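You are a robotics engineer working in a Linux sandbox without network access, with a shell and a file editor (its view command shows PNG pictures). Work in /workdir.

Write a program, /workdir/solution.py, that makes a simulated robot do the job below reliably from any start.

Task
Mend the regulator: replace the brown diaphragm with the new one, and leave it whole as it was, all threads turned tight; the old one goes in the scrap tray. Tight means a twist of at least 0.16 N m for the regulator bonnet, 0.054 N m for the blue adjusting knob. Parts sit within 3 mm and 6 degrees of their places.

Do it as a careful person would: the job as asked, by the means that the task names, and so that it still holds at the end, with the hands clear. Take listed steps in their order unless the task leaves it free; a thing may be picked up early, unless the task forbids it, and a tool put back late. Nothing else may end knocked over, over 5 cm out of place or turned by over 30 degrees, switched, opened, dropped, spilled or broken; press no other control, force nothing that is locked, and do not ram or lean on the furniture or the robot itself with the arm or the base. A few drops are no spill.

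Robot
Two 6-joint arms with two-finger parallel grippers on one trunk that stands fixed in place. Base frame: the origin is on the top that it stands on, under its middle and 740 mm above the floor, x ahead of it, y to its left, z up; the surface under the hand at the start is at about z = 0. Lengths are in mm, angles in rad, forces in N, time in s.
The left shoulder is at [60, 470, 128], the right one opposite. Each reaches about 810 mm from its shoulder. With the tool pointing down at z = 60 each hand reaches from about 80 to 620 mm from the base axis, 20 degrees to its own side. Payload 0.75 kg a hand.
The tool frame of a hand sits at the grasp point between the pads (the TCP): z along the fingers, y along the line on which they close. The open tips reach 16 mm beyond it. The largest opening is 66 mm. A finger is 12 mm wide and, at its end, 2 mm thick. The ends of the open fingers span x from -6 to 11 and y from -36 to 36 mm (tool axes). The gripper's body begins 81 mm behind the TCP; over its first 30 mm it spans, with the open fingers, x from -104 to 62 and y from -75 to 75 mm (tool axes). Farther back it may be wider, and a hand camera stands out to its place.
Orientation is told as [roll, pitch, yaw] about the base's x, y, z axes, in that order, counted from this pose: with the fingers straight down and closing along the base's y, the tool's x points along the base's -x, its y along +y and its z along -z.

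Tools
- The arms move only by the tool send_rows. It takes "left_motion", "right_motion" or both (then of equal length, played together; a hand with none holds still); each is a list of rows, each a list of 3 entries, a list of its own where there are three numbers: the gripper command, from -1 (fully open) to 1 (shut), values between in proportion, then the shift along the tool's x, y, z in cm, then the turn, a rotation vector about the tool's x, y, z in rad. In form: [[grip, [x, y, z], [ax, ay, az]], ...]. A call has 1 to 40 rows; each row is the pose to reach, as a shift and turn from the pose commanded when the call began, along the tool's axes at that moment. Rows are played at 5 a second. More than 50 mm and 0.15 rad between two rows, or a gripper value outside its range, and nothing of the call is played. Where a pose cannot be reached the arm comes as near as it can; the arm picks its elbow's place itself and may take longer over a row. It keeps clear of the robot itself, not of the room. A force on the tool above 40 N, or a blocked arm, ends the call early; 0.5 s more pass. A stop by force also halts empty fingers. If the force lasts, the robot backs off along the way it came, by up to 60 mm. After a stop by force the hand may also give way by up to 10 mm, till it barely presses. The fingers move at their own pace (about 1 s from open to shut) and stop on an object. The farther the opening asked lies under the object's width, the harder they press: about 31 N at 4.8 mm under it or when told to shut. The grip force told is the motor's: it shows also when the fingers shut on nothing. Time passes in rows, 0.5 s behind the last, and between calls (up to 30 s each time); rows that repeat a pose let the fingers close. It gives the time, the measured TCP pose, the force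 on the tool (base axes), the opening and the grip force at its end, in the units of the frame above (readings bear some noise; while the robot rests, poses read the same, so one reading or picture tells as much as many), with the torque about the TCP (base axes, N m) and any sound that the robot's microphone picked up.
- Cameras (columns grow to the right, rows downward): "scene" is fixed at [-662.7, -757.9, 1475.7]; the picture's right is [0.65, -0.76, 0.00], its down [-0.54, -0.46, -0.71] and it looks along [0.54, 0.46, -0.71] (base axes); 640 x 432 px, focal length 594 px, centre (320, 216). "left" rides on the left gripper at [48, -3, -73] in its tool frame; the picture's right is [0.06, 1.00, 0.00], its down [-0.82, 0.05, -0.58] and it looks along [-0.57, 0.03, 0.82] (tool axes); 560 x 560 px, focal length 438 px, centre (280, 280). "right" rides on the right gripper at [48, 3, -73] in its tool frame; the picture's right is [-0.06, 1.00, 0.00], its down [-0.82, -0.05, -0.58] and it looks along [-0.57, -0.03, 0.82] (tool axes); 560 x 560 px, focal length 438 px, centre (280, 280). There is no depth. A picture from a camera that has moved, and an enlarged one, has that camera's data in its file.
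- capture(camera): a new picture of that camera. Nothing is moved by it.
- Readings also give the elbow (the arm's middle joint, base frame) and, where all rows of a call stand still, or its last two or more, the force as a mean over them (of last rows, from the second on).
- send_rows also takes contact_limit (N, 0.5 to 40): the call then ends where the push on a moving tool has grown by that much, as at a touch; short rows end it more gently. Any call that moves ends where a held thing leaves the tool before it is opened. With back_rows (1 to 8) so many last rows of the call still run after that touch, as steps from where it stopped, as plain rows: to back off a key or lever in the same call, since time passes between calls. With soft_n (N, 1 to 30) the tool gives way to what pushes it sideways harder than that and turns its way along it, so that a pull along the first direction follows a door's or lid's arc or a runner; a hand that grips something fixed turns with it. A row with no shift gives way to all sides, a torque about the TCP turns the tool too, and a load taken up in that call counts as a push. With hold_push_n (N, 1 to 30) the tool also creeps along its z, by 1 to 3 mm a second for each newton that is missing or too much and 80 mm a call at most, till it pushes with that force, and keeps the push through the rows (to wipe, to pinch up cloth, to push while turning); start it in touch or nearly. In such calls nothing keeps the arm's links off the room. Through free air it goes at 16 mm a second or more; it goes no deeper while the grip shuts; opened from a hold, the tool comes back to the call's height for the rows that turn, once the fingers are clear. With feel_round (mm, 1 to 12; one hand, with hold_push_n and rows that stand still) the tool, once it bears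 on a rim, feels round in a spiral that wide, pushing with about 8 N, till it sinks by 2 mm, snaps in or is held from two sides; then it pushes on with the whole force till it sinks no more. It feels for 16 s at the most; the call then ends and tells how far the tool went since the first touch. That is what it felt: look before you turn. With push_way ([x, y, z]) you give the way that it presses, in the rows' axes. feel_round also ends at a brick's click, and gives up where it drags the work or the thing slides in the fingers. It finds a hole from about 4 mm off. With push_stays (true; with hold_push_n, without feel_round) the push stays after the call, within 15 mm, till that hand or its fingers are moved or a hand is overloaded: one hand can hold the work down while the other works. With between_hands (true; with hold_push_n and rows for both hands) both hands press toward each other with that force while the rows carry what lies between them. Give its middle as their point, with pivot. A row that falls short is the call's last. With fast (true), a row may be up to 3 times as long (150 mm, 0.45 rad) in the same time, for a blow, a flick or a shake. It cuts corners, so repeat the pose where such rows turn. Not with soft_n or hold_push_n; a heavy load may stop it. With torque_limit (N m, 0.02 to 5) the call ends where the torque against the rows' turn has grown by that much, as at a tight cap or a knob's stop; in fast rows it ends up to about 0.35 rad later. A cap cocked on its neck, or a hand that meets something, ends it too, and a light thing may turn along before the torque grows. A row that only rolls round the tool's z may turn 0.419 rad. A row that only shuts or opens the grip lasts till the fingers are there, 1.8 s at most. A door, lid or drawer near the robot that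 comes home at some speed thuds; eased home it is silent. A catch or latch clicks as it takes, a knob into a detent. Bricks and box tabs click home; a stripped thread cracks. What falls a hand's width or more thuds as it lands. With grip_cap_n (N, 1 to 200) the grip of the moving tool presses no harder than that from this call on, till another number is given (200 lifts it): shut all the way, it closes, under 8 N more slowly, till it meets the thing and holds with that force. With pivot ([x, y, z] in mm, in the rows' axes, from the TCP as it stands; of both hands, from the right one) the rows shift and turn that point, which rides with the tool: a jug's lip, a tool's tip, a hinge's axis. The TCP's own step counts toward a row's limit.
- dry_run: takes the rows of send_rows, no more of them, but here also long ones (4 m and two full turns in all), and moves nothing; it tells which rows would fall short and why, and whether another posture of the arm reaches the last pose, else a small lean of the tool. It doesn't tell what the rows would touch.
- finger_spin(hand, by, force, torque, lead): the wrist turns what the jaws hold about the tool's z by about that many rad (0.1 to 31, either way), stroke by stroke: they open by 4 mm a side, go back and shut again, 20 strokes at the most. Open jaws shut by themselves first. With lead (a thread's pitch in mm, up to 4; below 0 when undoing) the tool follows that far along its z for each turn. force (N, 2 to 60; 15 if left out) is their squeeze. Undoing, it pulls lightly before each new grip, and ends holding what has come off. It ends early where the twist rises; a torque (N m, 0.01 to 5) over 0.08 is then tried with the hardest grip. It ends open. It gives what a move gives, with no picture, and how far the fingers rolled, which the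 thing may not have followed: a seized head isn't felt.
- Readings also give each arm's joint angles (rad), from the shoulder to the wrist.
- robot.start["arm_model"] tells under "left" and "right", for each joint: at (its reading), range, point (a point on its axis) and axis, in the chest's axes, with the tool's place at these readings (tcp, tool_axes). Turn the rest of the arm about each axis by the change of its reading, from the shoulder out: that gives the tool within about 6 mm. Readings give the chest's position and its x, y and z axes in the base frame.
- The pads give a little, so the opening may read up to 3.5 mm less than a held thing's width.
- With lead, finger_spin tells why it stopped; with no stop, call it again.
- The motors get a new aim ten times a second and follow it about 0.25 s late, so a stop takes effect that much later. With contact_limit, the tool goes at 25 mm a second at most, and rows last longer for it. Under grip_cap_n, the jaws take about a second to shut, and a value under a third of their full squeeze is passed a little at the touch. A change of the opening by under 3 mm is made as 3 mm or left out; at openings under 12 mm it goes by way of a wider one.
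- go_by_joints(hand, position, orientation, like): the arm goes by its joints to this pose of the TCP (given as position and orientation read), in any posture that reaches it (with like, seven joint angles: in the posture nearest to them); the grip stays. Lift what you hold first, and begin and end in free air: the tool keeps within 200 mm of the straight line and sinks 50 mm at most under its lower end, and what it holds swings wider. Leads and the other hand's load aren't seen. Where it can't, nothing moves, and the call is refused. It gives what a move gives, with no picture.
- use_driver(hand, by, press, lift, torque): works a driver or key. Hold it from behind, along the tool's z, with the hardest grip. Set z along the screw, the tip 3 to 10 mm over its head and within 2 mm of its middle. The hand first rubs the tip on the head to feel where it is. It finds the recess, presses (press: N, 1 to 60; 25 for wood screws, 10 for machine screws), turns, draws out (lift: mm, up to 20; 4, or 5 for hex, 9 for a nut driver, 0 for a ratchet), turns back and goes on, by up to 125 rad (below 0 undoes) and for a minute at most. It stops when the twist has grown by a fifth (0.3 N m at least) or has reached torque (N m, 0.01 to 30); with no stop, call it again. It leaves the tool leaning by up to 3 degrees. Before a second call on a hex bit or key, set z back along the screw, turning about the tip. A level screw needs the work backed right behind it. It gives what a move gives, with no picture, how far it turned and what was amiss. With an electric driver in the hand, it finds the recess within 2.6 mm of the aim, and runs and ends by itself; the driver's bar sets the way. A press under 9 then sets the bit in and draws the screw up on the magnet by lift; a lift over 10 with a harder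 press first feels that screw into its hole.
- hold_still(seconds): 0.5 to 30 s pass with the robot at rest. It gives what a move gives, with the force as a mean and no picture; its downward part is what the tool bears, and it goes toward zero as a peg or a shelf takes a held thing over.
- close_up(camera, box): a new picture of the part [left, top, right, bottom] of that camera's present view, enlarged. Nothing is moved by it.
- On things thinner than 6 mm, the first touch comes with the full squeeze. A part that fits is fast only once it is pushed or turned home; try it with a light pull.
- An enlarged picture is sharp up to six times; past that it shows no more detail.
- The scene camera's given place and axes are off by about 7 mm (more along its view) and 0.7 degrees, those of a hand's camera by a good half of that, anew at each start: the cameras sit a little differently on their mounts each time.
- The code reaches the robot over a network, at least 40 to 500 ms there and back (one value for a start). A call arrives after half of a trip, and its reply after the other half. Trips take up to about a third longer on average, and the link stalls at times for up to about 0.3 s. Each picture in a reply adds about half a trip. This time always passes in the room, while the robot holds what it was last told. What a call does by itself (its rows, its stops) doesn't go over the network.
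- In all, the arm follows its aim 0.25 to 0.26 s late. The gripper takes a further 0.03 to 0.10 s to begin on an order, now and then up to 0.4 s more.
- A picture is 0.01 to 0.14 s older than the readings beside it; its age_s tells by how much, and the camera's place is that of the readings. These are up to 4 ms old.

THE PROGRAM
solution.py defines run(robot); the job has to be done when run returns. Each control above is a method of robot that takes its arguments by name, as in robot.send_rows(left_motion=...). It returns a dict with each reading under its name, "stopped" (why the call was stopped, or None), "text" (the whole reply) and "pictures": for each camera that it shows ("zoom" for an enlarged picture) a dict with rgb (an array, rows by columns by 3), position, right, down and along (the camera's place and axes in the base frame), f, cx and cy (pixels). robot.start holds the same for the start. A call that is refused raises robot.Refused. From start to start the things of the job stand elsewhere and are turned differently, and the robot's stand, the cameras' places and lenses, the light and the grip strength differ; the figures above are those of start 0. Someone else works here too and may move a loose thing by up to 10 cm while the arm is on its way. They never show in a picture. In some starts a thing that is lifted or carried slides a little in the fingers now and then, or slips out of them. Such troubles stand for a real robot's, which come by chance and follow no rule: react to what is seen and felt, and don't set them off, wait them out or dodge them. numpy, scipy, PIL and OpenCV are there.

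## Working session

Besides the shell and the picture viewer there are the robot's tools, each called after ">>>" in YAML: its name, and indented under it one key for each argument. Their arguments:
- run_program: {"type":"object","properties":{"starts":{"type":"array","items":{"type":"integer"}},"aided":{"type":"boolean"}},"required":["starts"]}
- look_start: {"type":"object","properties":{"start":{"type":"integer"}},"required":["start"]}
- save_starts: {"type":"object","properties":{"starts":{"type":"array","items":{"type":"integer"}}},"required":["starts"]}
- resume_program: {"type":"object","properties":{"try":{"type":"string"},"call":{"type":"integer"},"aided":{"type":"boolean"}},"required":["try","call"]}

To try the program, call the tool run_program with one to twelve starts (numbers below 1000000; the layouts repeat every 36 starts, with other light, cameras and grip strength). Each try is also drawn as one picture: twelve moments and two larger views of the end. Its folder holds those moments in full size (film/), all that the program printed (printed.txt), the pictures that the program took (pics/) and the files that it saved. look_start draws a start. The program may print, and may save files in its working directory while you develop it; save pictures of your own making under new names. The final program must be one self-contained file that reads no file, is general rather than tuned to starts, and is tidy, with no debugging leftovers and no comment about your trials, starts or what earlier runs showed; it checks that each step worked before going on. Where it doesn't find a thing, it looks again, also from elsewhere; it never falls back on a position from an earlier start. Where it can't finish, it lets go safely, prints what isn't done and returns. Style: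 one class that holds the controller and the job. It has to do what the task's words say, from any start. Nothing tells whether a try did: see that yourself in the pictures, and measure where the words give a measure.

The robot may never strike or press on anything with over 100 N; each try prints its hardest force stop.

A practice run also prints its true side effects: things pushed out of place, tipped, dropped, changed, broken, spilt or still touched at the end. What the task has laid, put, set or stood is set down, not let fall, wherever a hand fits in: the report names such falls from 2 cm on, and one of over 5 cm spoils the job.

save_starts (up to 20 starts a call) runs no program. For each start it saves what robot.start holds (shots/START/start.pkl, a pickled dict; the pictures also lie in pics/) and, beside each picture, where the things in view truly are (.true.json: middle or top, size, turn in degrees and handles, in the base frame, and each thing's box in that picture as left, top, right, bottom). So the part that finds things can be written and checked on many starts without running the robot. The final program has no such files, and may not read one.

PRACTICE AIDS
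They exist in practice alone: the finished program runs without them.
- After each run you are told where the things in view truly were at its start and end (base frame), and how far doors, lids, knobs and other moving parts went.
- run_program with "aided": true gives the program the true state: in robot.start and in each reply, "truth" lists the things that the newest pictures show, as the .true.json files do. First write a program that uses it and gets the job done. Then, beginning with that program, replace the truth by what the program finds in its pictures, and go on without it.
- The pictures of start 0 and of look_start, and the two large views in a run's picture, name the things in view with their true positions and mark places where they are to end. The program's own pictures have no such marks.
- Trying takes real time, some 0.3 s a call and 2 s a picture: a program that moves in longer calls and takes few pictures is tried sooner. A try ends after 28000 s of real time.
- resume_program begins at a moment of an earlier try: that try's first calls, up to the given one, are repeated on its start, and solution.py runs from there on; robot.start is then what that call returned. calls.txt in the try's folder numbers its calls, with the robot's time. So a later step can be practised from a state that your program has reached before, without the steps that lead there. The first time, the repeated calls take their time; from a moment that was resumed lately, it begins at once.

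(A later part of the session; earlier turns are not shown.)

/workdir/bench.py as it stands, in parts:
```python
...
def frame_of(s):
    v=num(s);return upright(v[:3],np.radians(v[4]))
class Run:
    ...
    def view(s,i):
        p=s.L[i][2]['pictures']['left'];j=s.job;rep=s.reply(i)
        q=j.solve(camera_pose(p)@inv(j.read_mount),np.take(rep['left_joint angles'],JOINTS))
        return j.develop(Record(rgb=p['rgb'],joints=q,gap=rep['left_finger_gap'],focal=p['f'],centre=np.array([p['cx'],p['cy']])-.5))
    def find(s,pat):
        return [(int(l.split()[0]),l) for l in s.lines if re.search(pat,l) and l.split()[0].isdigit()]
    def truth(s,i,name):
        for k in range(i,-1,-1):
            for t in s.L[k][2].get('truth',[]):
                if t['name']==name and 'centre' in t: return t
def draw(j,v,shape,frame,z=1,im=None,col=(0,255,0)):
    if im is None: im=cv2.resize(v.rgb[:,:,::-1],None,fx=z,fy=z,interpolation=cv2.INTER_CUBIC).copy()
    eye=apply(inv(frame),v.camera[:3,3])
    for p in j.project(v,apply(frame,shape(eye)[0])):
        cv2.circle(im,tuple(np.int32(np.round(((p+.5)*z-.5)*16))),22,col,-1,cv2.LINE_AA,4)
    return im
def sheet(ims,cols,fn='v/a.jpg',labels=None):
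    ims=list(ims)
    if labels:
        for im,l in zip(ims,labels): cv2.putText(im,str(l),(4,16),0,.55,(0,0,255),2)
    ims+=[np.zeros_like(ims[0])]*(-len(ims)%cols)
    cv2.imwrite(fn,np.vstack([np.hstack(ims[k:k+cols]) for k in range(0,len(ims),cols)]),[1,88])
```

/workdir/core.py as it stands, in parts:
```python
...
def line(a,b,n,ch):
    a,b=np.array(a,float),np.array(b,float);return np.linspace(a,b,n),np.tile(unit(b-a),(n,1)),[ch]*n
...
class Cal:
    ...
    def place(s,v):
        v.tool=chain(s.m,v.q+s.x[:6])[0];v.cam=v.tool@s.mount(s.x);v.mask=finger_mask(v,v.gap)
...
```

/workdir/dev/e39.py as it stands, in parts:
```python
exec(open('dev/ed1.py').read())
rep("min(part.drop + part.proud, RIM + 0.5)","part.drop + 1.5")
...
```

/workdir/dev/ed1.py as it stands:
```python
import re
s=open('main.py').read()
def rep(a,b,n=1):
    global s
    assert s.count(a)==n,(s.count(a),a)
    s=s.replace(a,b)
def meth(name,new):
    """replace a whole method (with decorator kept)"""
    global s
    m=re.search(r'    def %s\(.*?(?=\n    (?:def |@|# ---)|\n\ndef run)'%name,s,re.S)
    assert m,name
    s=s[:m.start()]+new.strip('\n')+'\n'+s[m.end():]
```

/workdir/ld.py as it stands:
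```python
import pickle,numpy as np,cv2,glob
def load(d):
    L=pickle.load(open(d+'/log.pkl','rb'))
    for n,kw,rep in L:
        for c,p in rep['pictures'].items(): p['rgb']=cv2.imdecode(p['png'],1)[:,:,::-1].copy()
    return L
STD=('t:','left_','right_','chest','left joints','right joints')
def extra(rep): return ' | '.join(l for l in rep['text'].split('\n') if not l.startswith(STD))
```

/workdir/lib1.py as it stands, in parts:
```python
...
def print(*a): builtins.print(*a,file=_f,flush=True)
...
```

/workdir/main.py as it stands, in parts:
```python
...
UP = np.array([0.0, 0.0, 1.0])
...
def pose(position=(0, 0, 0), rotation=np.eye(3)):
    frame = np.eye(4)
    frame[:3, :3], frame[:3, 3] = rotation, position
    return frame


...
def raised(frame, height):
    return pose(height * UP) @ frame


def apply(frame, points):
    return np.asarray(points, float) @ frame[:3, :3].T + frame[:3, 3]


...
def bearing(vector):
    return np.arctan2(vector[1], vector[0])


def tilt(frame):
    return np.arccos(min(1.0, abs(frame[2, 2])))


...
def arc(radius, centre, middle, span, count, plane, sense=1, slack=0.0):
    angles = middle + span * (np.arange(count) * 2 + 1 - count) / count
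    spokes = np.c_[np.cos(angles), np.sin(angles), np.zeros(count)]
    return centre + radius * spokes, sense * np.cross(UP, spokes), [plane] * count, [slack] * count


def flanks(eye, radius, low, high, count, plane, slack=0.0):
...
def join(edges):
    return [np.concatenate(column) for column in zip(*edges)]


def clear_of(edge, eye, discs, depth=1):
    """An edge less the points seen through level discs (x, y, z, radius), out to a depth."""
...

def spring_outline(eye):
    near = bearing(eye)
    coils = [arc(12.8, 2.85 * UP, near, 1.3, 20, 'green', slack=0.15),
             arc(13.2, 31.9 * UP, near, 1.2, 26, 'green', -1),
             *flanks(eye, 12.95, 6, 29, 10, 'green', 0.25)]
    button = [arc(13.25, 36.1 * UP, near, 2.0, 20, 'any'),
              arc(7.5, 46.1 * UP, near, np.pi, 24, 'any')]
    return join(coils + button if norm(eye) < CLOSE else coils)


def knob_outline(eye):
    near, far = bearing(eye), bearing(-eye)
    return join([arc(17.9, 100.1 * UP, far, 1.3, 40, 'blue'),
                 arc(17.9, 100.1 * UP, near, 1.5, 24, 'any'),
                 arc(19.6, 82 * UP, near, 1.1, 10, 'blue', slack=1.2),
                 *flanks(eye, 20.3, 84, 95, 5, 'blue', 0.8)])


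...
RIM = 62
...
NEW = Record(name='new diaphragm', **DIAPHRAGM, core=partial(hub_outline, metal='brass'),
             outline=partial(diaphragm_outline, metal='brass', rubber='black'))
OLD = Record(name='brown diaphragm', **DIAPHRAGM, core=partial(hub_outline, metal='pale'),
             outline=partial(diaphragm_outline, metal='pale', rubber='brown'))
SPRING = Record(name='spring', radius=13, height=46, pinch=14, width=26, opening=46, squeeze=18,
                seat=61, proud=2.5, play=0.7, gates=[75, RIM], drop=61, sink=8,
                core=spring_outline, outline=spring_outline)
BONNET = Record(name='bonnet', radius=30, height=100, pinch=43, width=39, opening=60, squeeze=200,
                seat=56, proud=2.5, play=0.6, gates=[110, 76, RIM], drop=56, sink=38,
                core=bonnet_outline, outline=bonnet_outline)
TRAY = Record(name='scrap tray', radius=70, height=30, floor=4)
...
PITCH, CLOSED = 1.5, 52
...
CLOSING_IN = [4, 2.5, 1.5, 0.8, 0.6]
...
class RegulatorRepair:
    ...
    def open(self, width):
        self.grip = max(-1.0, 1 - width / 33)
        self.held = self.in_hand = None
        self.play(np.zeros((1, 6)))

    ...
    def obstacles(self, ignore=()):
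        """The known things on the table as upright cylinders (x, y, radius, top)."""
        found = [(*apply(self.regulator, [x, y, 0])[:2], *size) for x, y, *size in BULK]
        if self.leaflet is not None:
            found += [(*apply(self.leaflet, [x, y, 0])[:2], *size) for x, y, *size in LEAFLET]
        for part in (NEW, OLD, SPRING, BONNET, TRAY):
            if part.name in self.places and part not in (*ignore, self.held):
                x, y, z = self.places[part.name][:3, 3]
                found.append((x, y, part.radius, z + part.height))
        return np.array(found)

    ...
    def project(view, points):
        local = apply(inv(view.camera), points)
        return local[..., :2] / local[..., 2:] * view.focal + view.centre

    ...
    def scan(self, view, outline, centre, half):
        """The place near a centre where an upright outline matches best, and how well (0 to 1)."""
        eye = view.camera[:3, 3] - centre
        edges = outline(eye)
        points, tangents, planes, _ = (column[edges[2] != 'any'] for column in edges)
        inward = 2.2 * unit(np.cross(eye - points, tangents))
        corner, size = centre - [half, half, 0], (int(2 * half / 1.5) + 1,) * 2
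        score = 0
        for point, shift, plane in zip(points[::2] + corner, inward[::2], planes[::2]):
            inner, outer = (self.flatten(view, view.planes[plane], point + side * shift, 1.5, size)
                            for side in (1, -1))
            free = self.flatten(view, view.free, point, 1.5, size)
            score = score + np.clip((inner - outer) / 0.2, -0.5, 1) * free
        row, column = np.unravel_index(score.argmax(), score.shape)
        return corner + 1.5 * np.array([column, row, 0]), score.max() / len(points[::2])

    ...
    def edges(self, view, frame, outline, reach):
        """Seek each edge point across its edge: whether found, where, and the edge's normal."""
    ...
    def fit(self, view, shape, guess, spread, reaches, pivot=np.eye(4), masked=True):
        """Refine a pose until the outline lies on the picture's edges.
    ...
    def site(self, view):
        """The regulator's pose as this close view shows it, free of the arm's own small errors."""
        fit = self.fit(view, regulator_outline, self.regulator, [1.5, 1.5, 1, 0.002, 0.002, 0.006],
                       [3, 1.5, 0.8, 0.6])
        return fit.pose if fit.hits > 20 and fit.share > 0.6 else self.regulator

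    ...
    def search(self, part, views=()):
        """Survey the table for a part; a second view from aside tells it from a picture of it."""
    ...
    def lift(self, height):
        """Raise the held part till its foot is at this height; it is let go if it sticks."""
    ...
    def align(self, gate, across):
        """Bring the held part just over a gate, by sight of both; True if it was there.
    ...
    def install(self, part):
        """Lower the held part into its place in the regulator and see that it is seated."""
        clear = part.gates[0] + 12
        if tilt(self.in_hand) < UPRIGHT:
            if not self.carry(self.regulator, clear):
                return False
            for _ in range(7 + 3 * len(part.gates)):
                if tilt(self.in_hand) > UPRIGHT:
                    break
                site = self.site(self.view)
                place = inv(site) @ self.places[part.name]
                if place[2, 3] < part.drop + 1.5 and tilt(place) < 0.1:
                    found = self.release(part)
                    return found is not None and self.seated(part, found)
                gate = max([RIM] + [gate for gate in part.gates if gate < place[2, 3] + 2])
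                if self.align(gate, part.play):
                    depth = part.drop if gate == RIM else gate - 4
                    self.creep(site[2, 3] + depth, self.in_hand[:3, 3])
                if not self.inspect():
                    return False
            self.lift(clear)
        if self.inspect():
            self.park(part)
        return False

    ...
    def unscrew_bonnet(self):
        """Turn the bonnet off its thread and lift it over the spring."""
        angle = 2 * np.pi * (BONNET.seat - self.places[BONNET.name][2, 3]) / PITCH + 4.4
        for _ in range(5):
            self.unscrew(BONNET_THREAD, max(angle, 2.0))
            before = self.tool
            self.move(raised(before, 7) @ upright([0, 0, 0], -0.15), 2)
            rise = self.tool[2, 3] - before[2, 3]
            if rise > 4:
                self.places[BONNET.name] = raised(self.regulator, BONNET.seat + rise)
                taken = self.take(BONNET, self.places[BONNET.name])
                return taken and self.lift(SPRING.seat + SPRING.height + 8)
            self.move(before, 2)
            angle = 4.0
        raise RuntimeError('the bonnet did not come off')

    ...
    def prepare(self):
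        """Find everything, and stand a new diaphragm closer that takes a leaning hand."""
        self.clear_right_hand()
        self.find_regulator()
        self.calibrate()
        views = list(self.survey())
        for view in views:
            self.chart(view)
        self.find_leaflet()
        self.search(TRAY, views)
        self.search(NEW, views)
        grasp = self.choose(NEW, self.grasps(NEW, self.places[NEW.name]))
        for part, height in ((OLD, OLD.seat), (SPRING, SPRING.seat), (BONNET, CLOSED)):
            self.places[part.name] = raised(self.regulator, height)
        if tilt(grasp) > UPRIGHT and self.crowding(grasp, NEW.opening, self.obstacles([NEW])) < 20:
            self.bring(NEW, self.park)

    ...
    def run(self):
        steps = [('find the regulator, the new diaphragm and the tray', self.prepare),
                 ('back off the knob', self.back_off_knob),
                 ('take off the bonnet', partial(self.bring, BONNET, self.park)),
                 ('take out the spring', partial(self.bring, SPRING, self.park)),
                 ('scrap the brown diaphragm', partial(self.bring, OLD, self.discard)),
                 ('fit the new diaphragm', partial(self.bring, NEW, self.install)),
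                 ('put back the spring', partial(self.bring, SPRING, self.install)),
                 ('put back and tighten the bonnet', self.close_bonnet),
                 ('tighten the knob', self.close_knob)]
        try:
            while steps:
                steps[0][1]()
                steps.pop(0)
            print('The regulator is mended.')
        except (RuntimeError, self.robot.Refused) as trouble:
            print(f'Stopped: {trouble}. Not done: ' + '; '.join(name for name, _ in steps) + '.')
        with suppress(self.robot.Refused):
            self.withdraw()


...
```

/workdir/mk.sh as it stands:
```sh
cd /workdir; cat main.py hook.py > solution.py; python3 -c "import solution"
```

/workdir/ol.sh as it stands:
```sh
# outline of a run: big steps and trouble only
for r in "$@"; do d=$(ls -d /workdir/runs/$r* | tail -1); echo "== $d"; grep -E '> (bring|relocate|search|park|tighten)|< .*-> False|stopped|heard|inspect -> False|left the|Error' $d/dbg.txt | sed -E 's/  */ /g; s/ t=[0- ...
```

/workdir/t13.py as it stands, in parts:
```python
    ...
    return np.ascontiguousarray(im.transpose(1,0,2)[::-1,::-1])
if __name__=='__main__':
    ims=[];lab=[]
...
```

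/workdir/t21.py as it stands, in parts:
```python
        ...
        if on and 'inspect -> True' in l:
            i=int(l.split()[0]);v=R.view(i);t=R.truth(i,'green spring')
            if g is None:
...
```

```bash
cd /workdir && cp main.py old/main_040.py && python3 - <<'E'
exec(open('dev/ed1.py').read())
a=s.index('def spring_outline');b=s.index('def knob_outline')
s=s[:a]+'''def spring_outline(eye):
    return join([arc(12.8, 2.85 * UP, bearing(eye), 1.3, 20, 'green', slack=0.15),
                 arc(12.8, 30.5 * UP, bearing(-eye), 1.5, 26, 'green', slack=0.15),
                 *flanks(eye, 12.95, 6, 29, 10, 'green', 0.25)])


def button_outline(eye):
    boss = [(0, 0, z, 8) for z in (12, 16, 20)]
    return join([arc(7.5, 20.1 * UP, bearing(eye), np.pi, 24, 'any'),
                 clear_of(arc(13.25, 10.1 * UP, bearing(eye), np.pi, 40, 'any'), eye, boss),
                 arc(13.25, 6.1 * UP, bearing(eye), 1.1, 14, 'any')])


'''+s[b:]
rep('''SPRING = Record(name='spring', radius=13, height=46, pinch=14, width=26, opening=46, squeeze=18,
                seat=61, proud=2.5, play=0.7, gates=[75, RIM], drop=61, sink=8,
                core=spring_outline, outline=spring_outline)
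''','''SPRING = Record(name='spring', radius=13, height=32, pinch=18, width=26, opening=46, squeeze=18,
                seat=61, proud=2.5, play=0.7, gates=[75, RIM], drop=61, sink=8,
                core=spring_outline, outline=spring_outline)
BUTTON = Record(name='spring button', radius=13, height=20, pinch=18, width=15, opening=36,
                squeeze=200, seat=87, proud=1.5, play=0.6, gates=[93], drop=87.5, sink=3,
                core=button_outline, outline=button_outline)
''')
rep("(NEW, OLD, SPRING, BONNET, TRAY)","(NEW, OLD, SPRING, BUTTON, BONNET, TRAY)")
rep("""                gate = max([RIM] + [gate for gate in part.gates if gate < place[2, 3] + 2])
                if self.align(gate, part.play):
                    depth = part.drop if gate == RIM else gate - 4
""","""                gate = next((gate for gate in part.gates if gate < place[2, 3] + 2), part.gates[-1])
                if self.align(gate, part.play):
                    depth = part.drop if gate == part.gates[-1] else gate - 4
""")
rep("self.lift(SPRING.seat + SPRING.height + 8)","self.lift(BUTTON.seat + BUTTON.height + 8)")
rep("""        for part, height in ((OLD, OLD.seat), (SPRING, SPRING.seat), (BONNET, CLOSED)):
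            self.places[part.name] = raised(self.regulator, height)
""","""        for part in (OLD, SPRING, BUTTON, BONNET):
            self.places[part.name] = raised(self.regulator, CLOSED if part is BONNET else part.seat)
""")
rep("""                 ('take out the spring',""","""                 ('take off the spring button', partial(self.bring, BUTTON, self.park)),
                 ('take out the spring',""")
rep("""                 ('put back and tighten the bonnet',""","""                 ('put back the spring button', partial(self.bring, BUTTON, self.install)),
                 ('put back and tighten the bonnet',""")
rep("""        points, tangents, planes, _ = (column[edges[2] != 'any'] for column in edges)
""","""        signed = edges[2] != 'any'
        points, tangents, planes, _ = (column[signed | ~signed.any()] for column in edges)
""")
rep("""            score = score + np.clip((inner - outer) / 0.2, -0.5, 1) * free
""","""            step = abs(inner - outer) if plane == 'any' else inner - outer
            score = score + np.clip(step / 0.2, -0.5, 1) * free
""")
open('main.py','w').write(s)
E
sh mk.sh
```

```text
(no output)
```

>>> run_program:
  starts: [83,84]
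  aided: true

```text
start 83: the program ran to its end; ended at 1178 s after 727 calls; force stops 0; side effects: none; picture: runs/041_start83/film.png
truly, at the start (base frame, mm): new diaphragm middle [83.0, 223.0, 9.0], turned -119.0 degrees; regulator bonnet middle [200.0, 320.0, 84.0], turned -90.0 degrees; blue adjusting knob middle [200.0, 320.0, 129.0], turned -90.0 degrees; scrap tray top [208.0, 124.0, 4.0], turned 6.0 degrees; leaflet middle [439.0, 266.0, 133.0], turned -84.0 degrees; red hose plug middle [318.0, -360.0, 9.0], turned -90.0 degrees; hose chart middle [580.0, -450.0, 148.0], turned -90.0 degrees; red hose middle [225.0, -287.0, 5.0]; red hose plug middle [318.0, -215.0, 9.0], turned -90.0 degrees; scrap tray middle [208.0, 124.0, 15.0], turned 6.0 degrees
truly, at the end (base frame, mm): regulator bonnet middle [200.0, 320.0, 84.0], turned -41.0 degrees; blue adjusting knob middle [200.0, 320.0, 129.0], turned -41.0 degrees; brown diaphragm middle [209.0, 122.0, 13.0], turned -175.0 degrees; scrap tray top [208.0, 124.0, 4.0], turned 6.0 degrees; leaflet middle [439.0, 266.0, 133.0], turned -84.0 degrees; scrap tray middle [208.0, 124.0, 15.0], turned 6.0 degrees; red hose plug middle [318.0, -360.0, 9.0], turned -90.0 degrees; hose chart middle [580.0, -450.0, 148.0], turned -90.0 degrees; red hose middle [225.0, -287.0, 5.0]; red hose plug middle [318.0, -215.0, 9.0], turned -90.0 degrees
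The regulator is mended.
calls 728 t 1177.8 cpu 28

start 84: the program ran to its end; ended at 854 s after 446 calls; force stops 0; side effects: none; picture: runs/041_start84/film.png
truly, at the start (base frame, mm): new diaphragm middle [273.0, 139.0, 9.0], turned 23.0 degrees; regulator bonnet middle [200.0, 320.0, 84.0], turned -90.0 degrees; blue adjusting knob middle [200.0, 320.0, 129.0], turned -90.0 degrees; scrap tray top [89.0, 130.0, 4.0], turned -39.0 degrees; leaflet middle [506.0, 381.0, 133.0], turned -97.0 degrees; red hose plug middle [318.0, -360.0, 9.0], turned -90.0 degrees; hose chart middle [580.0, -450.0, 148.0], turned -90.0 degrees; red hose middle [225.0, -287.0, 5.0]; work gloves middle [468.0, 726.0, 13.0], turned -170.0 degrees
truly, at the end (base frame, mm): regulator bonnet middle [200.0, 320.0, 84.0], turned 51.0 degrees; blue adjusting knob middle [200.0, 320.0, 129.0], turned 51.0 degrees; scrap tray middle [89.0, 130.0, 15.0], turned -39.0 degrees; red hose plug middle [318.0, -360.0, 9.0], turned -90.0 degrees; hose chart middle [580.0, -450.0, 148.0], turned -90.0 degrees; leaflet middle [506.0, 381.0, 133.0], turned -97.0 degrees; red hose middle [225.0, -287.0, 5.0]
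The regulator is mended.
calls 447 t 853.8 cpu 20
```

```bash
cd /workdir && sh ol.sh 041_start83 041_start84; grep "TRUE brown" runs/041_start84/dbg.txt | tail -1; python3 - <<'E'
from bench import *
import sys
ims=[];lab=[]
for name in('041_start83','041_start84'):
    r=Run(name);j=r.job
    hits=r.find(r'(inspect -> True|detect view spring)')
    seen=0
    cur=None
    for l in r.lines:
        m=re.search(r'> bring (.*?) g ',l)
        if m: cur=m[1]
        if cur not in('spring','spring button'): continue
        m=re.search(r'^\s*(\d+).*(inspect -> True|detect view spring)',l)
        if m:
            print(name[-2:],cur,re.sub(' +',' ',l)[:150])
E
```

```text
== /workdir/runs/041_start83
 59 > search scrap tray (view,view,view,view,view,view,view,view,view,; 62 > search new  (view,view,view,view,view,view,view,view,view,view); 65 > bring new  g; 83 > park new ; 129 > bring bonnet g; 162 > park bonnet; 183 > bring spring button g; 196 > park spring button; 208 > bring spring g; 222 > park spring; 237 > bring brown  g; 269 > bring new  g; 309 > bring spring g; 349 > park spring; 365 < install -> False ; 409 > park spring; 425 < install -> False ; 469 > bring spring button g; 498 !! stopped in row 4 (left hand): the force on the tool changed by; 502 inspect -> False ; 502 < install -> False ; 524 > park spring button; 541 < install -> False ; 561 !! stopped in row 8 (left hand): the force on the tool changed by; 565 inspect -> False ; 565 < install -> False ; 596 > bring bonnet g; 652 > tighten bonnet; 691 > tighten knob;
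== /workdir/runs/041_start84
 60 > search scrap tray (view,view,view,view,view,view,view,view,view,; 63 > search new  (view,view,view,view,view,view,view,view,view,view); 87 > bring bonnet g; 121 > park bonnet; 135 > bring spring button g; 146 > park spring button; 161 > bring spring g; 177 > park spring; 193 > bring brown  g; 224 > bring new  g; 253 > bring spring g; 299 > bring spring button g; 329 > bring bonnet g; 381 > tighten bonnet; 415 > tighten knob;
 222         TRUE brown diaphragm [93.0, 127.0, 13.0] tilt 0 [4.0, 22.0]
83 spring button  188 detect view spring button <[193.6 320.2 87.1] t0.0 y0> 40 -> <[194.4 320.4 87. ] t0.0 y0> 
83 spring button  192 detect view spring button <[194.4 320.4 87. ] t0.0 y0> 40 -> <[194.9 320.5 86.7] t0.0 y0> 
83 spring button  196 inspect -> True in_hand [-0.38 -0.11 29.81] axis [-1.8 0. ] place <[196. 320.6 103.6] t1.7 y0>
83 spring button  201 inspect -> True in_hand [-0.14 -0.32 27.91] axis [0.4 0.3] place <[290.5 -29.8 23. ] t1.7 y-66>
83 spring button  203 inspect -> True in_hand [-0.16 -0.25 28.05] axis [0.2 0.1] place <[289.9 -30.4 2.6] t0.4 y-65>
83 spring button  208 detect view spring button <[289.5 -28. -1.8] t1.2 y-65> 40 -> <[289.9 -29. -2.4] t0.5 y-65> 
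83 spring  213 detect view spring <[193.6 320.2 61.1] t0.0 y0> 40 -> <[194.3 320.7 60.8] t0.0 y0> 
83 spring  218 detect view spring <[194.3 320.7 60.8] t0.0 y0> 40 -> <[194.5 320.7 60.8] t0.0 y0> 
83 spring  222 inspect -> True in_hand [ 0.64 -0.08 27.91] axis [-0.9 0.1] place <[195.3 320.3 78.7] t0.9 y-0>
83 spring  228 inspect -> True in_hand [ 0.32 -0.05 28.29] axis [-0.1 -0.1] place <[261.1 756.8 28. ] t0.7 y55>
83 spring  230 inspect -> True in_hand [ 0.33 -0.04 28.24] axis [-0.2 -0.1] place <[261.4 758.5 2.9] t0.7 y56>
83 spring  237 detect view spring <[264.9 753.7 -0.3] t1.5 y56> 40 -> <[265.2 754.1 -1.7] t1.4 y56> 
83 spring  316 detect view spring <[265.2 754.1 -1.7] t1.4 y56> 40 -> <[265.2 754.1 -2.1] t1.8 y56> 
83 spring  323 detect view spring <[265.2 754.1 -2.1] t1.8 y56> 40 -> <[265. 754.3 -1.7] t3.6 y56> 
83 spring  325 detect view spring <[265. 754.3 -1.7] t3.6 y56> 40 -> <[264.8 753.9 -1.2] t3.4 y56> 
83 spring  329 inspect -> True in_hand [ 0.97 -0.1 27.16] axis [-3.1 0.6] place <[265.3 753.7 9.4] t3.1 y54>
83 spring  334 inspect -> True in_hand [ 1.29 -0.18 27. ] axis [-4. 0.7] place <[196.9 322.3 96.3] t0.2 y0>
83 spring  342 inspect -> True in_hand [ 1.12 -0.07 26.83] axis [-3.5 0.6] place <[196.1 320.5 78.8] t1.9 y0>
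83 spring  347 inspect -> True in_hand [ 2.2 -0.2 26.23] axis [-6.6 0.7] place <[194.5 323. 70.5] t3.2 y-0>
83 spring  349 inspect -> True in_hand [ 2.36 -0.16 26.31] axis [-7.1 0.7] place <[194.2 322.8 89.8] t3.4 y-0>
83 spring  355 inspect -> True in_hand [ 2.03 -0.18 26.43] axis [-6.1 0.6] place <[248.9 519.5 29.5] t0.7 y83>
83 spring  357 inspect -> True in_hand [ 2.06 -0.21 26.37] axis [-6.3 0.6] place <[248.1 518. 4. ] t0.3 y83>
83 spring  365 detect view spring <[247.1 516.3 -1.3] t1.5 y83> 40 -> <[246.4 516.3 -1. ] t2.9 y83> 
83 spring  369 detect view spring <[246.4 516.3 -1. ] t2.9 y83> 40 -> <[247. 515.9 -1. ] t2.6 y83> 
83 spring  372 detect view spring <[247. 515.9 -1. ] t2.6 y83> 40 -> <[246.8 516.2 -0.5] t4.1 y83> 
83 spring  376 inspect -> True in_hand [ 0.86 -0.26 26.7 ] axis [-2.8 0.6] place <[246.9 515.5 10.6] t3.6 y31>
83 spring  380 inspect -> True in_hand [ 1.11 -0.26 26.65] axis [-3.4 0.7] place <[198.4 321.8 95. ] t0.6 y0>
83 spring  387 inspect -> True in_hand [ 0.89 -0.22 26.58] axis [-2.8 0.7] place <[195.8 320.1 77.9] t1.1 y1>
83 spring  391 inspect -> True in_hand [ 1.31 -0.29 26.44] axis [-4. 0.7] place <[194.9 322.3 69.9] t2.3 y1>
83 spring  393 inspect -> True in_hand [ 1.22 -0.27 26.4 ] axis [-3.8 0.7] place <[195.9 320.7 63.5] t0.7 y0>
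83 spring  401 inspect -> True in_hand [ 1.32 -0.27 26.41] axis [-4.1 0.7] place <[194.3 320.7 64.9] t0.4 y0>
83 spring  407 inspect -> True in_hand [ 2.14 -0.37 25.16] axis [-6.5 0.8] place <[193.7 322.4 61.3] t3.0 y1>
83 spring  409 inspect -> True in_hand [ 2.11 -0.35 25.23] axis [-6.4 0.8] place <[193.2 321.8 87.4] t3.1 y1>
83 spring  415 inspect -> True in_hand [ 2.05 -0.42 25.34] axis [-6.3 0.7] place <[250.2 519.4 30.5] t0.8 y32>
83 spring  417 inspect -> True in_hand [ 2.01 -0.43 25.33] axis [-6.2 0.7] place <[251.3 517.6 4.5] t0.3 y32>
83 spring  425 detect view spring <[249.9 513.9 -0.9] t1.6 y32> 40 -> <[250.1 514.3 -0.5] t3.4 y32> 
83 spring  431 detect view spring <[250.1 514.3 -0.5] t3.4 y32> 40 -> <[250. 514.4 -0.8] t2.6 y32> 
83 spring  436 detect view spring <[250. 514.4 -0.8] t2.6 y32> 40 -> <[249.8 514.5 -0.4] t3.8 y32> 
83 spring  440 inspect -> True in_hand [ 1.4 -0.21 27.51] axis [-3.2 0.6] place <[249.4 515.2 11.5] t3.2 y48>
83 spring  444 inspect -> True in_hand [ 1.72 -0.19 27.33] axis [-4.1 0.5] place <[195. 324.8 92.8] t1.1 y1>
83 spring  453 inspect -> True in_hand [ 1.49 -0.1 27.25] axis [-3.4 0.5] place <[195.7 320.8 78.2] t1.0 y1>
83 spring  458 inspect -> True in_hand [ 1.77 -0.18 27.17] axis [-4.1 0.6] place <[194.2 323. 71. ] t1.9 y1>
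83 spring  460 inspect -> True in_hand [ 1.8 -0.18 27.16] axis [-4.2 0.6] place <[195.5 320.2 65.2] t0.6 y1>
83 spring  465 inspect -> True in_hand [ 2.08 -0.24 26.94] axis [-5. 0.7] place <[195.6 320.8 61.1] t2.1 y0>
83 spring  469 detect view spring <[195.2 320.5 61.3] t2.1 y0> 40 -> <[195.9 320.7 60.9] t0.0 y0> 
83 spring button  474 detect view spring button <[289.9 -29. -2.4] t0.5 y-65> 40 -> <[289.9 -29. -2. ] t0.3 y-65> 
83 spring button  476 detect view spring button <[289.9 -29. -2. ] t0.3 y-65> 40 -> <[289.9 -28.9 -2.2] t0.3 y-65> 
83 spring button  480 inspect -> True in_hand [-0.23 -0.17 27.22] axis [ 0.3 -0.2] place <[290. -28.3 5.2] t0.5 y-65>
83 spring button  484 inspect -> True in_hand [-0.5 -0.08 28.36] axis [-0.5 -0. ] place <[192.2 319.3 107.7] t1.0 y0>
83 spring button  491 inspect -> True in_hand [-0.24 -0.16 27.34] axis [ 0.3 -0. ] place <[194.6 319.7 96.6] t1.6 y0>
83 spring button  493 inspect -> True in_hand [-0.29 -0.16 27.34] axis [0.3 0.1] place <[195.4 320. 95.4] t1.4 y1>
83 spring button  502 detect view spring button <[196.8 319.3 87. ] t0.6 y1> 40 -> <[195.3 319.7 86.7] t0.0 y0> 
83 spring button  508 detect view spring button <[195.3 319.7 86.7] t0.0 y0> 40 -> <[194.9 320.3 86.8] t0.0 y0> 
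83 spring button  511 detect view spring button <[194.9 320.3 86.8] t0.0 y0> 40 -> <[195.2 320. 86.9] t0.0 y0> 
83 spring button  515 inspect -> True in_hand [-0.5 -0.23 27.79] axis [-0.1 -0. ] place <[193.6 321.7 103.8] t0.3 y46>
83 spring button  519 inspect -> True in_hand [-0.72 -0.19 28.07] axis [0.2 0.1] place <[194.6 318.3 107.2] t0.2 y-0>
83 spring button  522 inspect -> True in_hand [ 4.75 -0.37 29.06] axis [-14.6 0.3] place <[189.2 319.6 95.1] t14.7 y0>
83 spring button  524 inspect -> True in_hand [-0.66 -0.27 27.93] axis [0.2 0.2] place <[195.2 319.9 106.1] t0.9 y0>
83 spring button  530 inspect -> True in_hand [-0.76 -0.26 27.98] axis [0.4 0.1] place <[247.5 520.1 24.5] t0.3 y32>
83 spring button  532 inspect -> True in_hand [-0.73 -0.25 27.87] axis [0.5 0.1] place <[247.3 520. 4.3] t0.2 y32>
83 spring button  541 detect view spring button <[245.8 519.4 -0.1] t1.5 y32> 40 -> <[245.8 519.6 -0.2] t0.3 y32> 
83 spring button  547 detect view spring button <[245.8 519.6 -0.2] t0.3 y32> 40 -> <[245.8 520. -0. ] t0.4 y32> 
83 spring button  551 detect view spring button <[245.8 520. -0. ] t0.4 y32> 40 -> <[245.7 520. -0. ] t0.7 y32> 
83 spring button  555 inspect -> True in_hand [-0.27 -0.25 27.37] axis [0.7 0.1] place <[245.4 521.2 13.1] t0.0 y32>
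83 spring button  565 detect view spring button <[195.5 316.9 92.5] t0.5 y-0> 40 -> <[195.5 319.1 86.8] t0.0 y0> 
83 spring button  571 detect view spring button <[195.5 319.1 86.8] t0.0 y0> 40 -> <[195.2 319.3 87. ] t0.0 y0> 
83 spring button  575 detect view spring button <[195.2 319.3 87. ] t0.0 y0> 40 -> <[195.4 319.3 86.9] t0.0 y0> 
83 spring button  579 inspect -> True in_hand [-0.25 -0.39 27.15] axis [-0.1 0.5] place <[194.1 320.4 104.1] t0.6 y46>
83 spring button  583 inspect -> True in_hand [-0.25 -0.28 27.17] axis [-0.1 0.4] place <[193.3 320.4 108.5] t0.1 y-0>
83 spring button  586 inspect -> True in_hand [-0.3 -0.28 27.29] axis [-0.2 0.4] place <[194.7 320.8 96. ] t0.2 y0>
83 spring button  592 inspect -> True in_hand [-0.46 -0.26 26.83] axis [1. 0.4] place <[193.9 321.6 87.3] t1.9 y0>
83 spring button  596 detect view spring button <[193.9 321.3 87.4] t1.9 y0> 40 -> <[194.3 321.1 87. ] t0.0 y0> 
84 spring button  140 detect view spring button <[200.4 327.9 86.8] t0.0 y1> 40 -> <[201.1 327.8 86.8] t0.0 y0> 
84 spring button  142 detect view spring button <[201.1 327.8 86.8] t0.0 y0> 40 -> <[201.3 328. 86.7] t0.0 y0> 
84 spring button  146 inspect -> True in_hand [-0.12 0.08 28.45] axis [0.3 0.3] place <[200.7 328.1 104.9] t0.8 y47>
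84 spring button  151 inspect -> True in_hand [-0.19 0.16 28.93] axis [-0.2 0.3] place <[259.6 31.9 22.3] t0.7 y-66>
84 spring button  153 inspect -> True in_hand [-0.21 0.17 29.04] axis [-0.3 0.2] place <[260. 31.8 2.7] t0.6 y-66>
84 spring button  161 detect view spring button <[260.7 31.5 0.3] t0.9 y-66> 40 -> <[260.7 32.4 0.6] t0.3 y-66> 
84 spring  167 detect view spring <[200.4 327.9 60.8] t0.0 y1> 40 -> <[201.3 328.1 61. ] t0.0 y0> 
84 spring  171 detect view spring <[201.3 328.1 61. ] t0.0 y0> 40 -> <[200.8 327.6 60.9] t0.0 y0> 
84 spring  173 detect view spring <[200.8 327.6 60.9] t0.0 y0> 40 -> <[201.1 327.5 60.8] t0.0 y0> 
84 spring  177 inspect -> True in_hand [-0.54 0.15 28.04] axis [-0.8 0.5] place <[201.4 326.7 80.5] t1.0 y47>
84 spring  183 inspect -> True in_hand [-0.51 0.23 28.25] axis [-0.9 0.4] place <[369.6 81.3 28.2] t0.6 y-52>
84 spring  185 inspect -> True in_hand [-0.53 0.23 28.2 ] axis [-0.9 0.5] place <[369.4 80.9 3. ] t0.1 y-51>
84 spring  193 detect view spring <[369.3 81. 0.1] t0.4 y-51> 40 -> <[369.1 81.6 -0.9] t1.2 y-51> 
84 spring  259 detect view spring <[369.1 81.6 -0.9] t1.2 y-51> 40 -> <[369.2 81.6 -1.3] t1.4 y-51> 
84 spring  268 detect view spring <[369.2 81.6 -1.3] t1.4 y-51> 40 -> <[369. 81.6 -0.3] t2.5 y-51> 
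84 spring  273 detect view spring <[369. 81.6 -0.3] t2.5 y-51> 40 -> <[369. 81.7 -0.5] t2.5 y-51> 
84 spring  277 inspect -> True in_hand [ 0.68 0.31 27.88] axis [-2.7 0.4] place <[368.5 82.8 6.1] t3.7 y-52>
84 spring  281 inspect -> True in_hand [ 0.61 0.52 27.79] axis [-2.4 0.2] place <[200.6 328.2 97.5] t1.0 y2>
84 spring  286 inspect -> True in_hand [ 0.58 0.5 27.79] axis [-2.3 0.2] place <[201.5 326.6 78.2] t0.7 y2>
84 spring  290 inspect -> True in_hand [ 0.69 0.39 27.8 ] axis [-2.6 0.3] place <[200.3 327.6 71.2] t1.3 y2>
84 spring  292 inspect -> True in_hand [ 0.67 0.39 27.81] axis [-2.6 0.4] place <[201.3 326.3 65.5] t0.3 y2>
84 spring  295 inspect -> True in_hand [ 0.63 0.38 27.82] axis [-2.4 0.4] place <[200.3 327.5 60.5] t1.2 y1>
84 spring  299 detect view spring <[200.3 327.4 60.8] t1.1 y1> 40 -> <[200.4 327.5 61. ] t0.0 y0> 
84 spring button  304 detect view spring button <[260.7 32.4 0.6] t0.3 y-66> 40 -> <[260.6 32.5 0.4] t0.4 y-66> 
84 spring button  308 detect view spring button <[260.6 32.5 0.4] t0.4 y-66> 40 -> <[260.4 32.4 0.5] t0.2 y-66> 
84 spring button  312 inspect -> True in_hand [-0.97 0.25 27.34] axis [ 0.7 -0.1] place <[260.3 34.4 5.5] t0.5 y-65>
84 spring button  316 inspect -> True in_hand [-0.92 0.29 27.3 ] axis [ 0.7 -0.2] place <[199.3 328.6 111.1] t0.8 y2>
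84 spring button  320 inspect -> True in_hand [-0.81 0.19 27.12] axis [0.7 0.1] place <[201.2 327.1 97.5] t1.0 y1>
84 spring button  325 inspect -> True in_hand [-0.89 0.29 27.29] axis [ 0.6 -0.1] place <[200.1 327.4 87.2] t1.9 y1>
84 spring button  329 detect view spring button <[200.1 327.7 87.1] t1.9 y1> 40 -> <[200.3 327.3 87.1] t0.0 y0> 
```

```bash
cd /workdir && cat > t22.py <<'E'
from bench import *
import sys
def crop(r,i,part,size=200,z=2,frame=None,over=True):
    j=r.job;v=r.view(i)
    name={'spring':'green spring'}.get(part.name,part.name)
    l=[l for k,l in r.find(r'(inspect -> True|detect view)') if k==i]
    if frame is None:
        if l and '->' in l[-1] and '<' in l[-1].split('->')[-1]:
            frame=frame_of(re.findall(r'<.*?>',l[-1].split('->')[-1])[-1])
        else: frame=j.regulator@pose([0,0,part.seat+5])
    f=j.fit(v,part.outline,frame,[2,2,2,.03,.03,.001],CLOSING_IN)
    im=draw(j,v,part.outline,f.pose,z) if over else cv2.resize(v.rgb[:,:,::-1],None,fx=z,fy=z,interpolation=cv2.INTER_CUBIC)
    c=np.clip(j.project(v,apply(f.pose,part.height/2*UP)),size/2,560-size/2)
    x,y=np.int32((c-size/2)*z)
    return im[y:y+size*z,x:x+size*z].copy(),'%s %d %.2f t%.1f'%(r.name[-2:],i,f.share,np.degrees(tilt(f.pose)))
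if __name__=='__main__':
    a=Run('041_start83');b=Run('041_start84')
    o=[crop(a,i,SPRING) for i in (218,222,323,347)]+[crop(b,i,SPRING) for i in (173,177,273,292)]+[crop(a,i,BUTTON) for i in (192,196,499,522)]
    sheet([x[0] for x in o],4,labels=[x[1] for x in o])
E
python3 t22.py
```

```text
Traceback (most recent call last):
  File "/workdir/t22.py", line 18, in <module>
    o=[crop(a,i,SPRING) for i in (218,222,323,347)]+[crop(b,i,SPRING) for i in (173,177,273,292)]+[crop(a,i,BUTTON) for i in (192,196,499,522)]
                                                                                                   ~~~~^^^^^^^^^^^^
  File "/workdir/t22.py", line 4, in crop
    j=r.job;v=r.view(i)
              ~~~~~~^^^
  File "/workdir/bench.py", line 22, in view
    p=s.L[i][2]['pictures']['left'];j=s.job;rep=s.reply(i)
      ~~~~~~~~~~~~~~~~~~~~~^^^^^^^^
KeyError: 'left'
```

View /workdir/v/a.jpg

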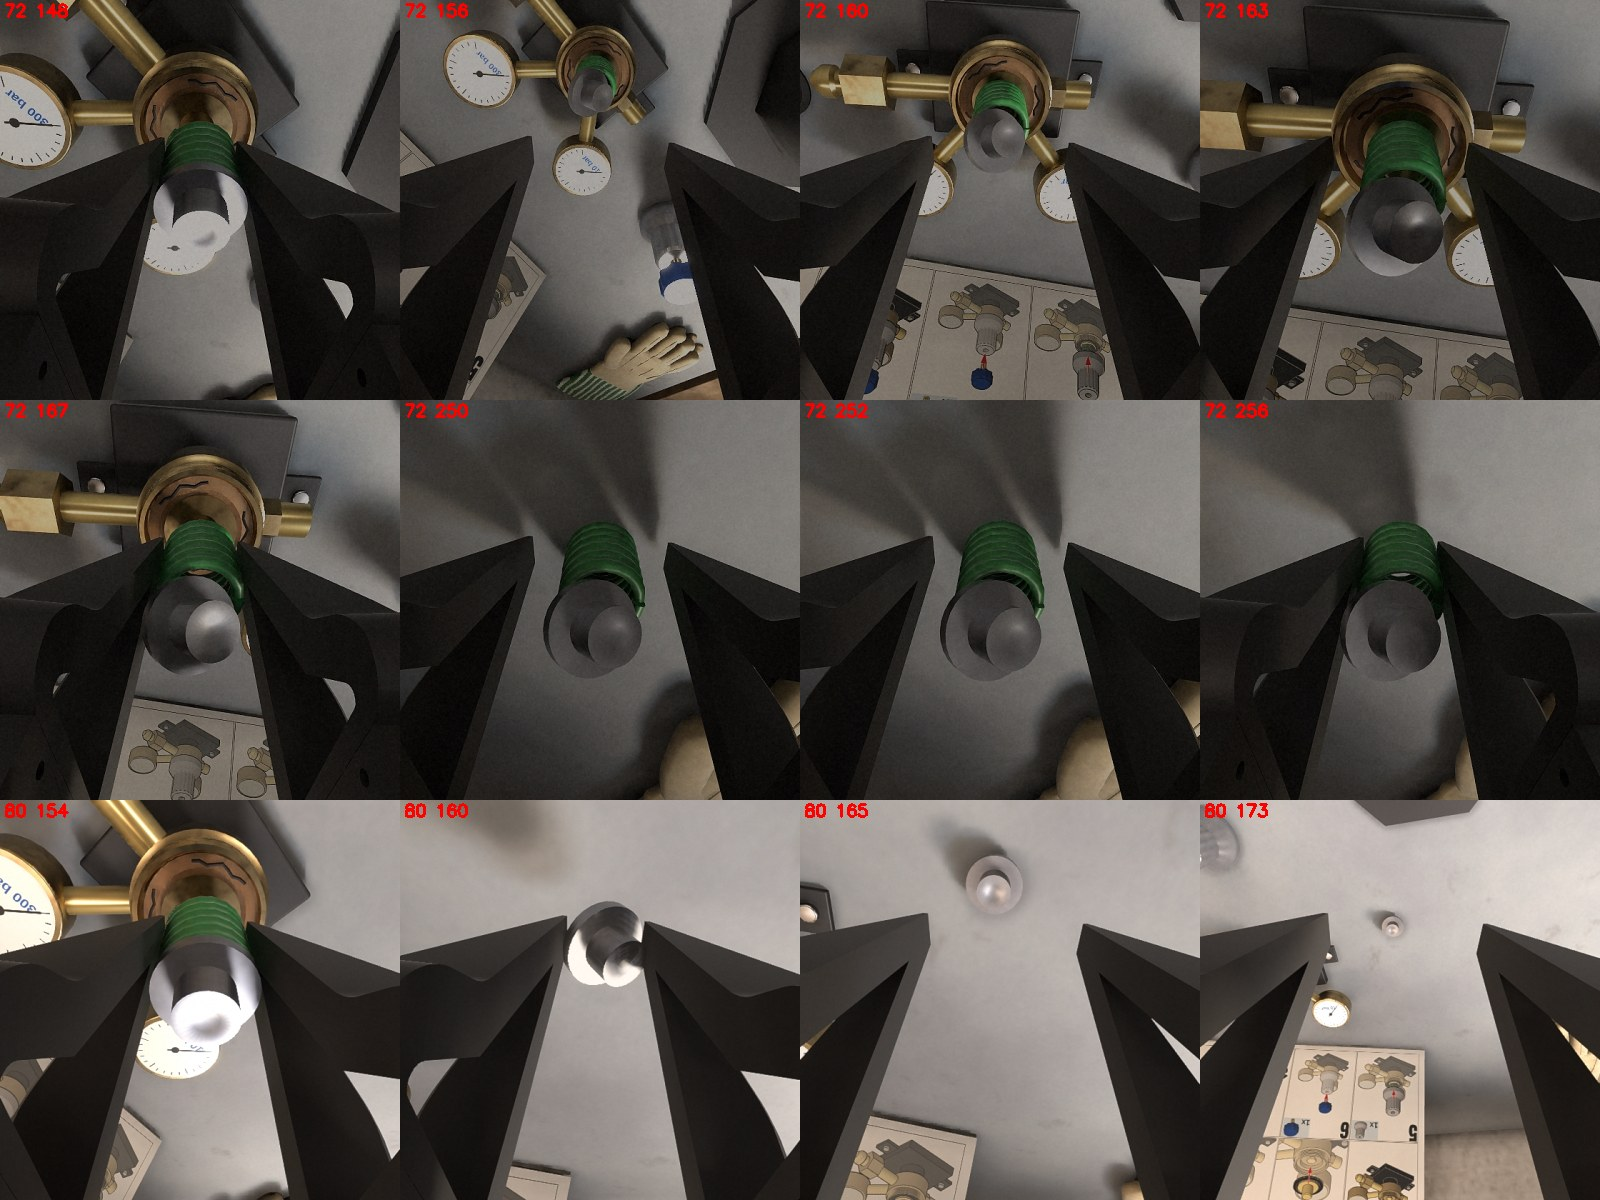

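```bash
cd /workdir && sed -i 's/(192,196,499,522)/(192,196,497,522)/' t22.py && python3 - <<'E'
from ld import load
L=load('runs/041_start83');print([i for i in range(490,503) if L[i][0]=='capture'])
E
sed -i 's/(192,196,497,522)/(192,196,493,522)/' t22.py; python3 t22.py && echo ok
```

```text
[491, 493, 497, 502]
ok
```

View /workdir/v/a.jpg

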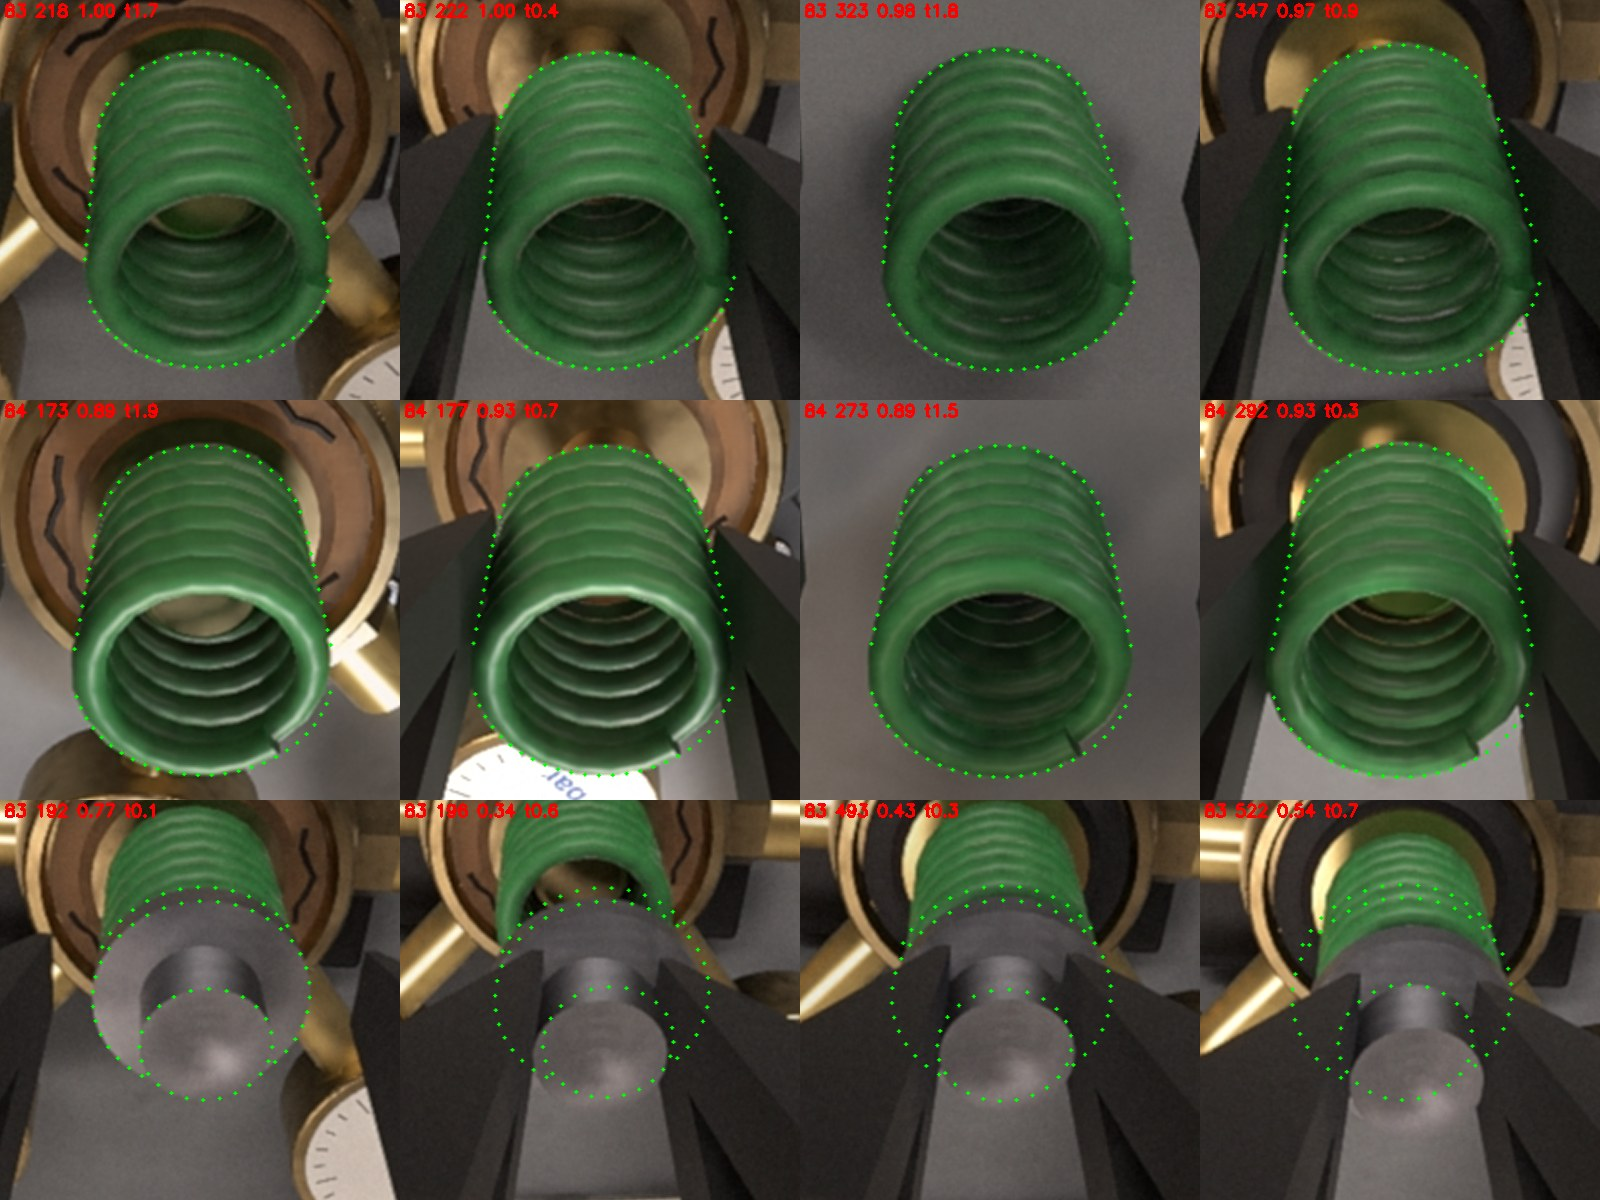

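```bash
cd /workdir && cat > t23.py <<'E'
from bench import *
a=Run('041_start83');b=Run('041_start84')
out=[]
for r,i in ((a,218),(a,213),(b,173),(b,167)):
    j=r.job;v=r.view(i);f=raised(j.site(v),61)
    eye=apply(inv(f),v.camera[:3,3])
    # unwrap on the wire's centre cylinder
    th=np.linspace(-np.pi,np.pi,720);z=np.linspace(38,-6,264)
    P=np.stack([11.4*np.cos(th)[None]+0*z[:,None],11.4*np.sin(th)[None]+0*z[:,None],z[:,None]+0*th],-1)
    px=j.project(v,apply(f,P)).astype(np.float32)
    im=cv2.remap(v.rgb[:,:,::-1].copy(),px[...,0],px[...,1],cv2.INTER_CUBIC)
    im=np.uint8(np.clip(im*1.5,0,255))
    for zz in (0,32): cv2.line(im,(0,int((38-zz)*6)),(720,int((38-zz)*6)),(0,0,255))
    x=int((bearing(eye)+np.pi)/2/np.pi*720);cv2.line(im,(x,0),(x,20),(255,0,255),2)
    print(eye,np.degrees(bearing(eye)),r.truth(i,'green spring'))
    out.append(im)
sheet(out,2)
E
python3 t23.py
```

```text
[-54.18  -9.62 103.28] -169.93228359089719 {'name': 'green spring', 'centre': [200.0, 320.0, 77.0], 'size': [26.0, 26.0, 32.0], 'yaw': -90.0, 'tilt': 0, 'foot_top_z': [61.0, 93.0]}
[-58.45 -10.42 141.74] -169.89726064095828 {'name': 'green spring', 'centre': [200.0, 320.0, 77.0], 'size': [26.0, 26.0, 32.0], 'yaw': -90.0, 'tilt': 0, 'foot_top_z': [61.0, 93.0]}
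[-32.35 -37.89 100.45] -130.48840247944412 {'name': 'green spring', 'centre': [200.0, 320.0, 77.0], 'size': [26.0, 26.0, 32.0], 'yaw': -90.0, 'tilt': 0, 'foot_top_z': [61.0, 93.0]}
[-34.33 -36.4  139.72] -133.3225770713928 {'name': 'green spring', 'centre': [200.0, 320.0, 77.0], 'size': [26.0, 26.0, 32.0], 'yaw': -90.0, 'tilt': 0, 'foot_top_z': [61.0, 93.0]}
```

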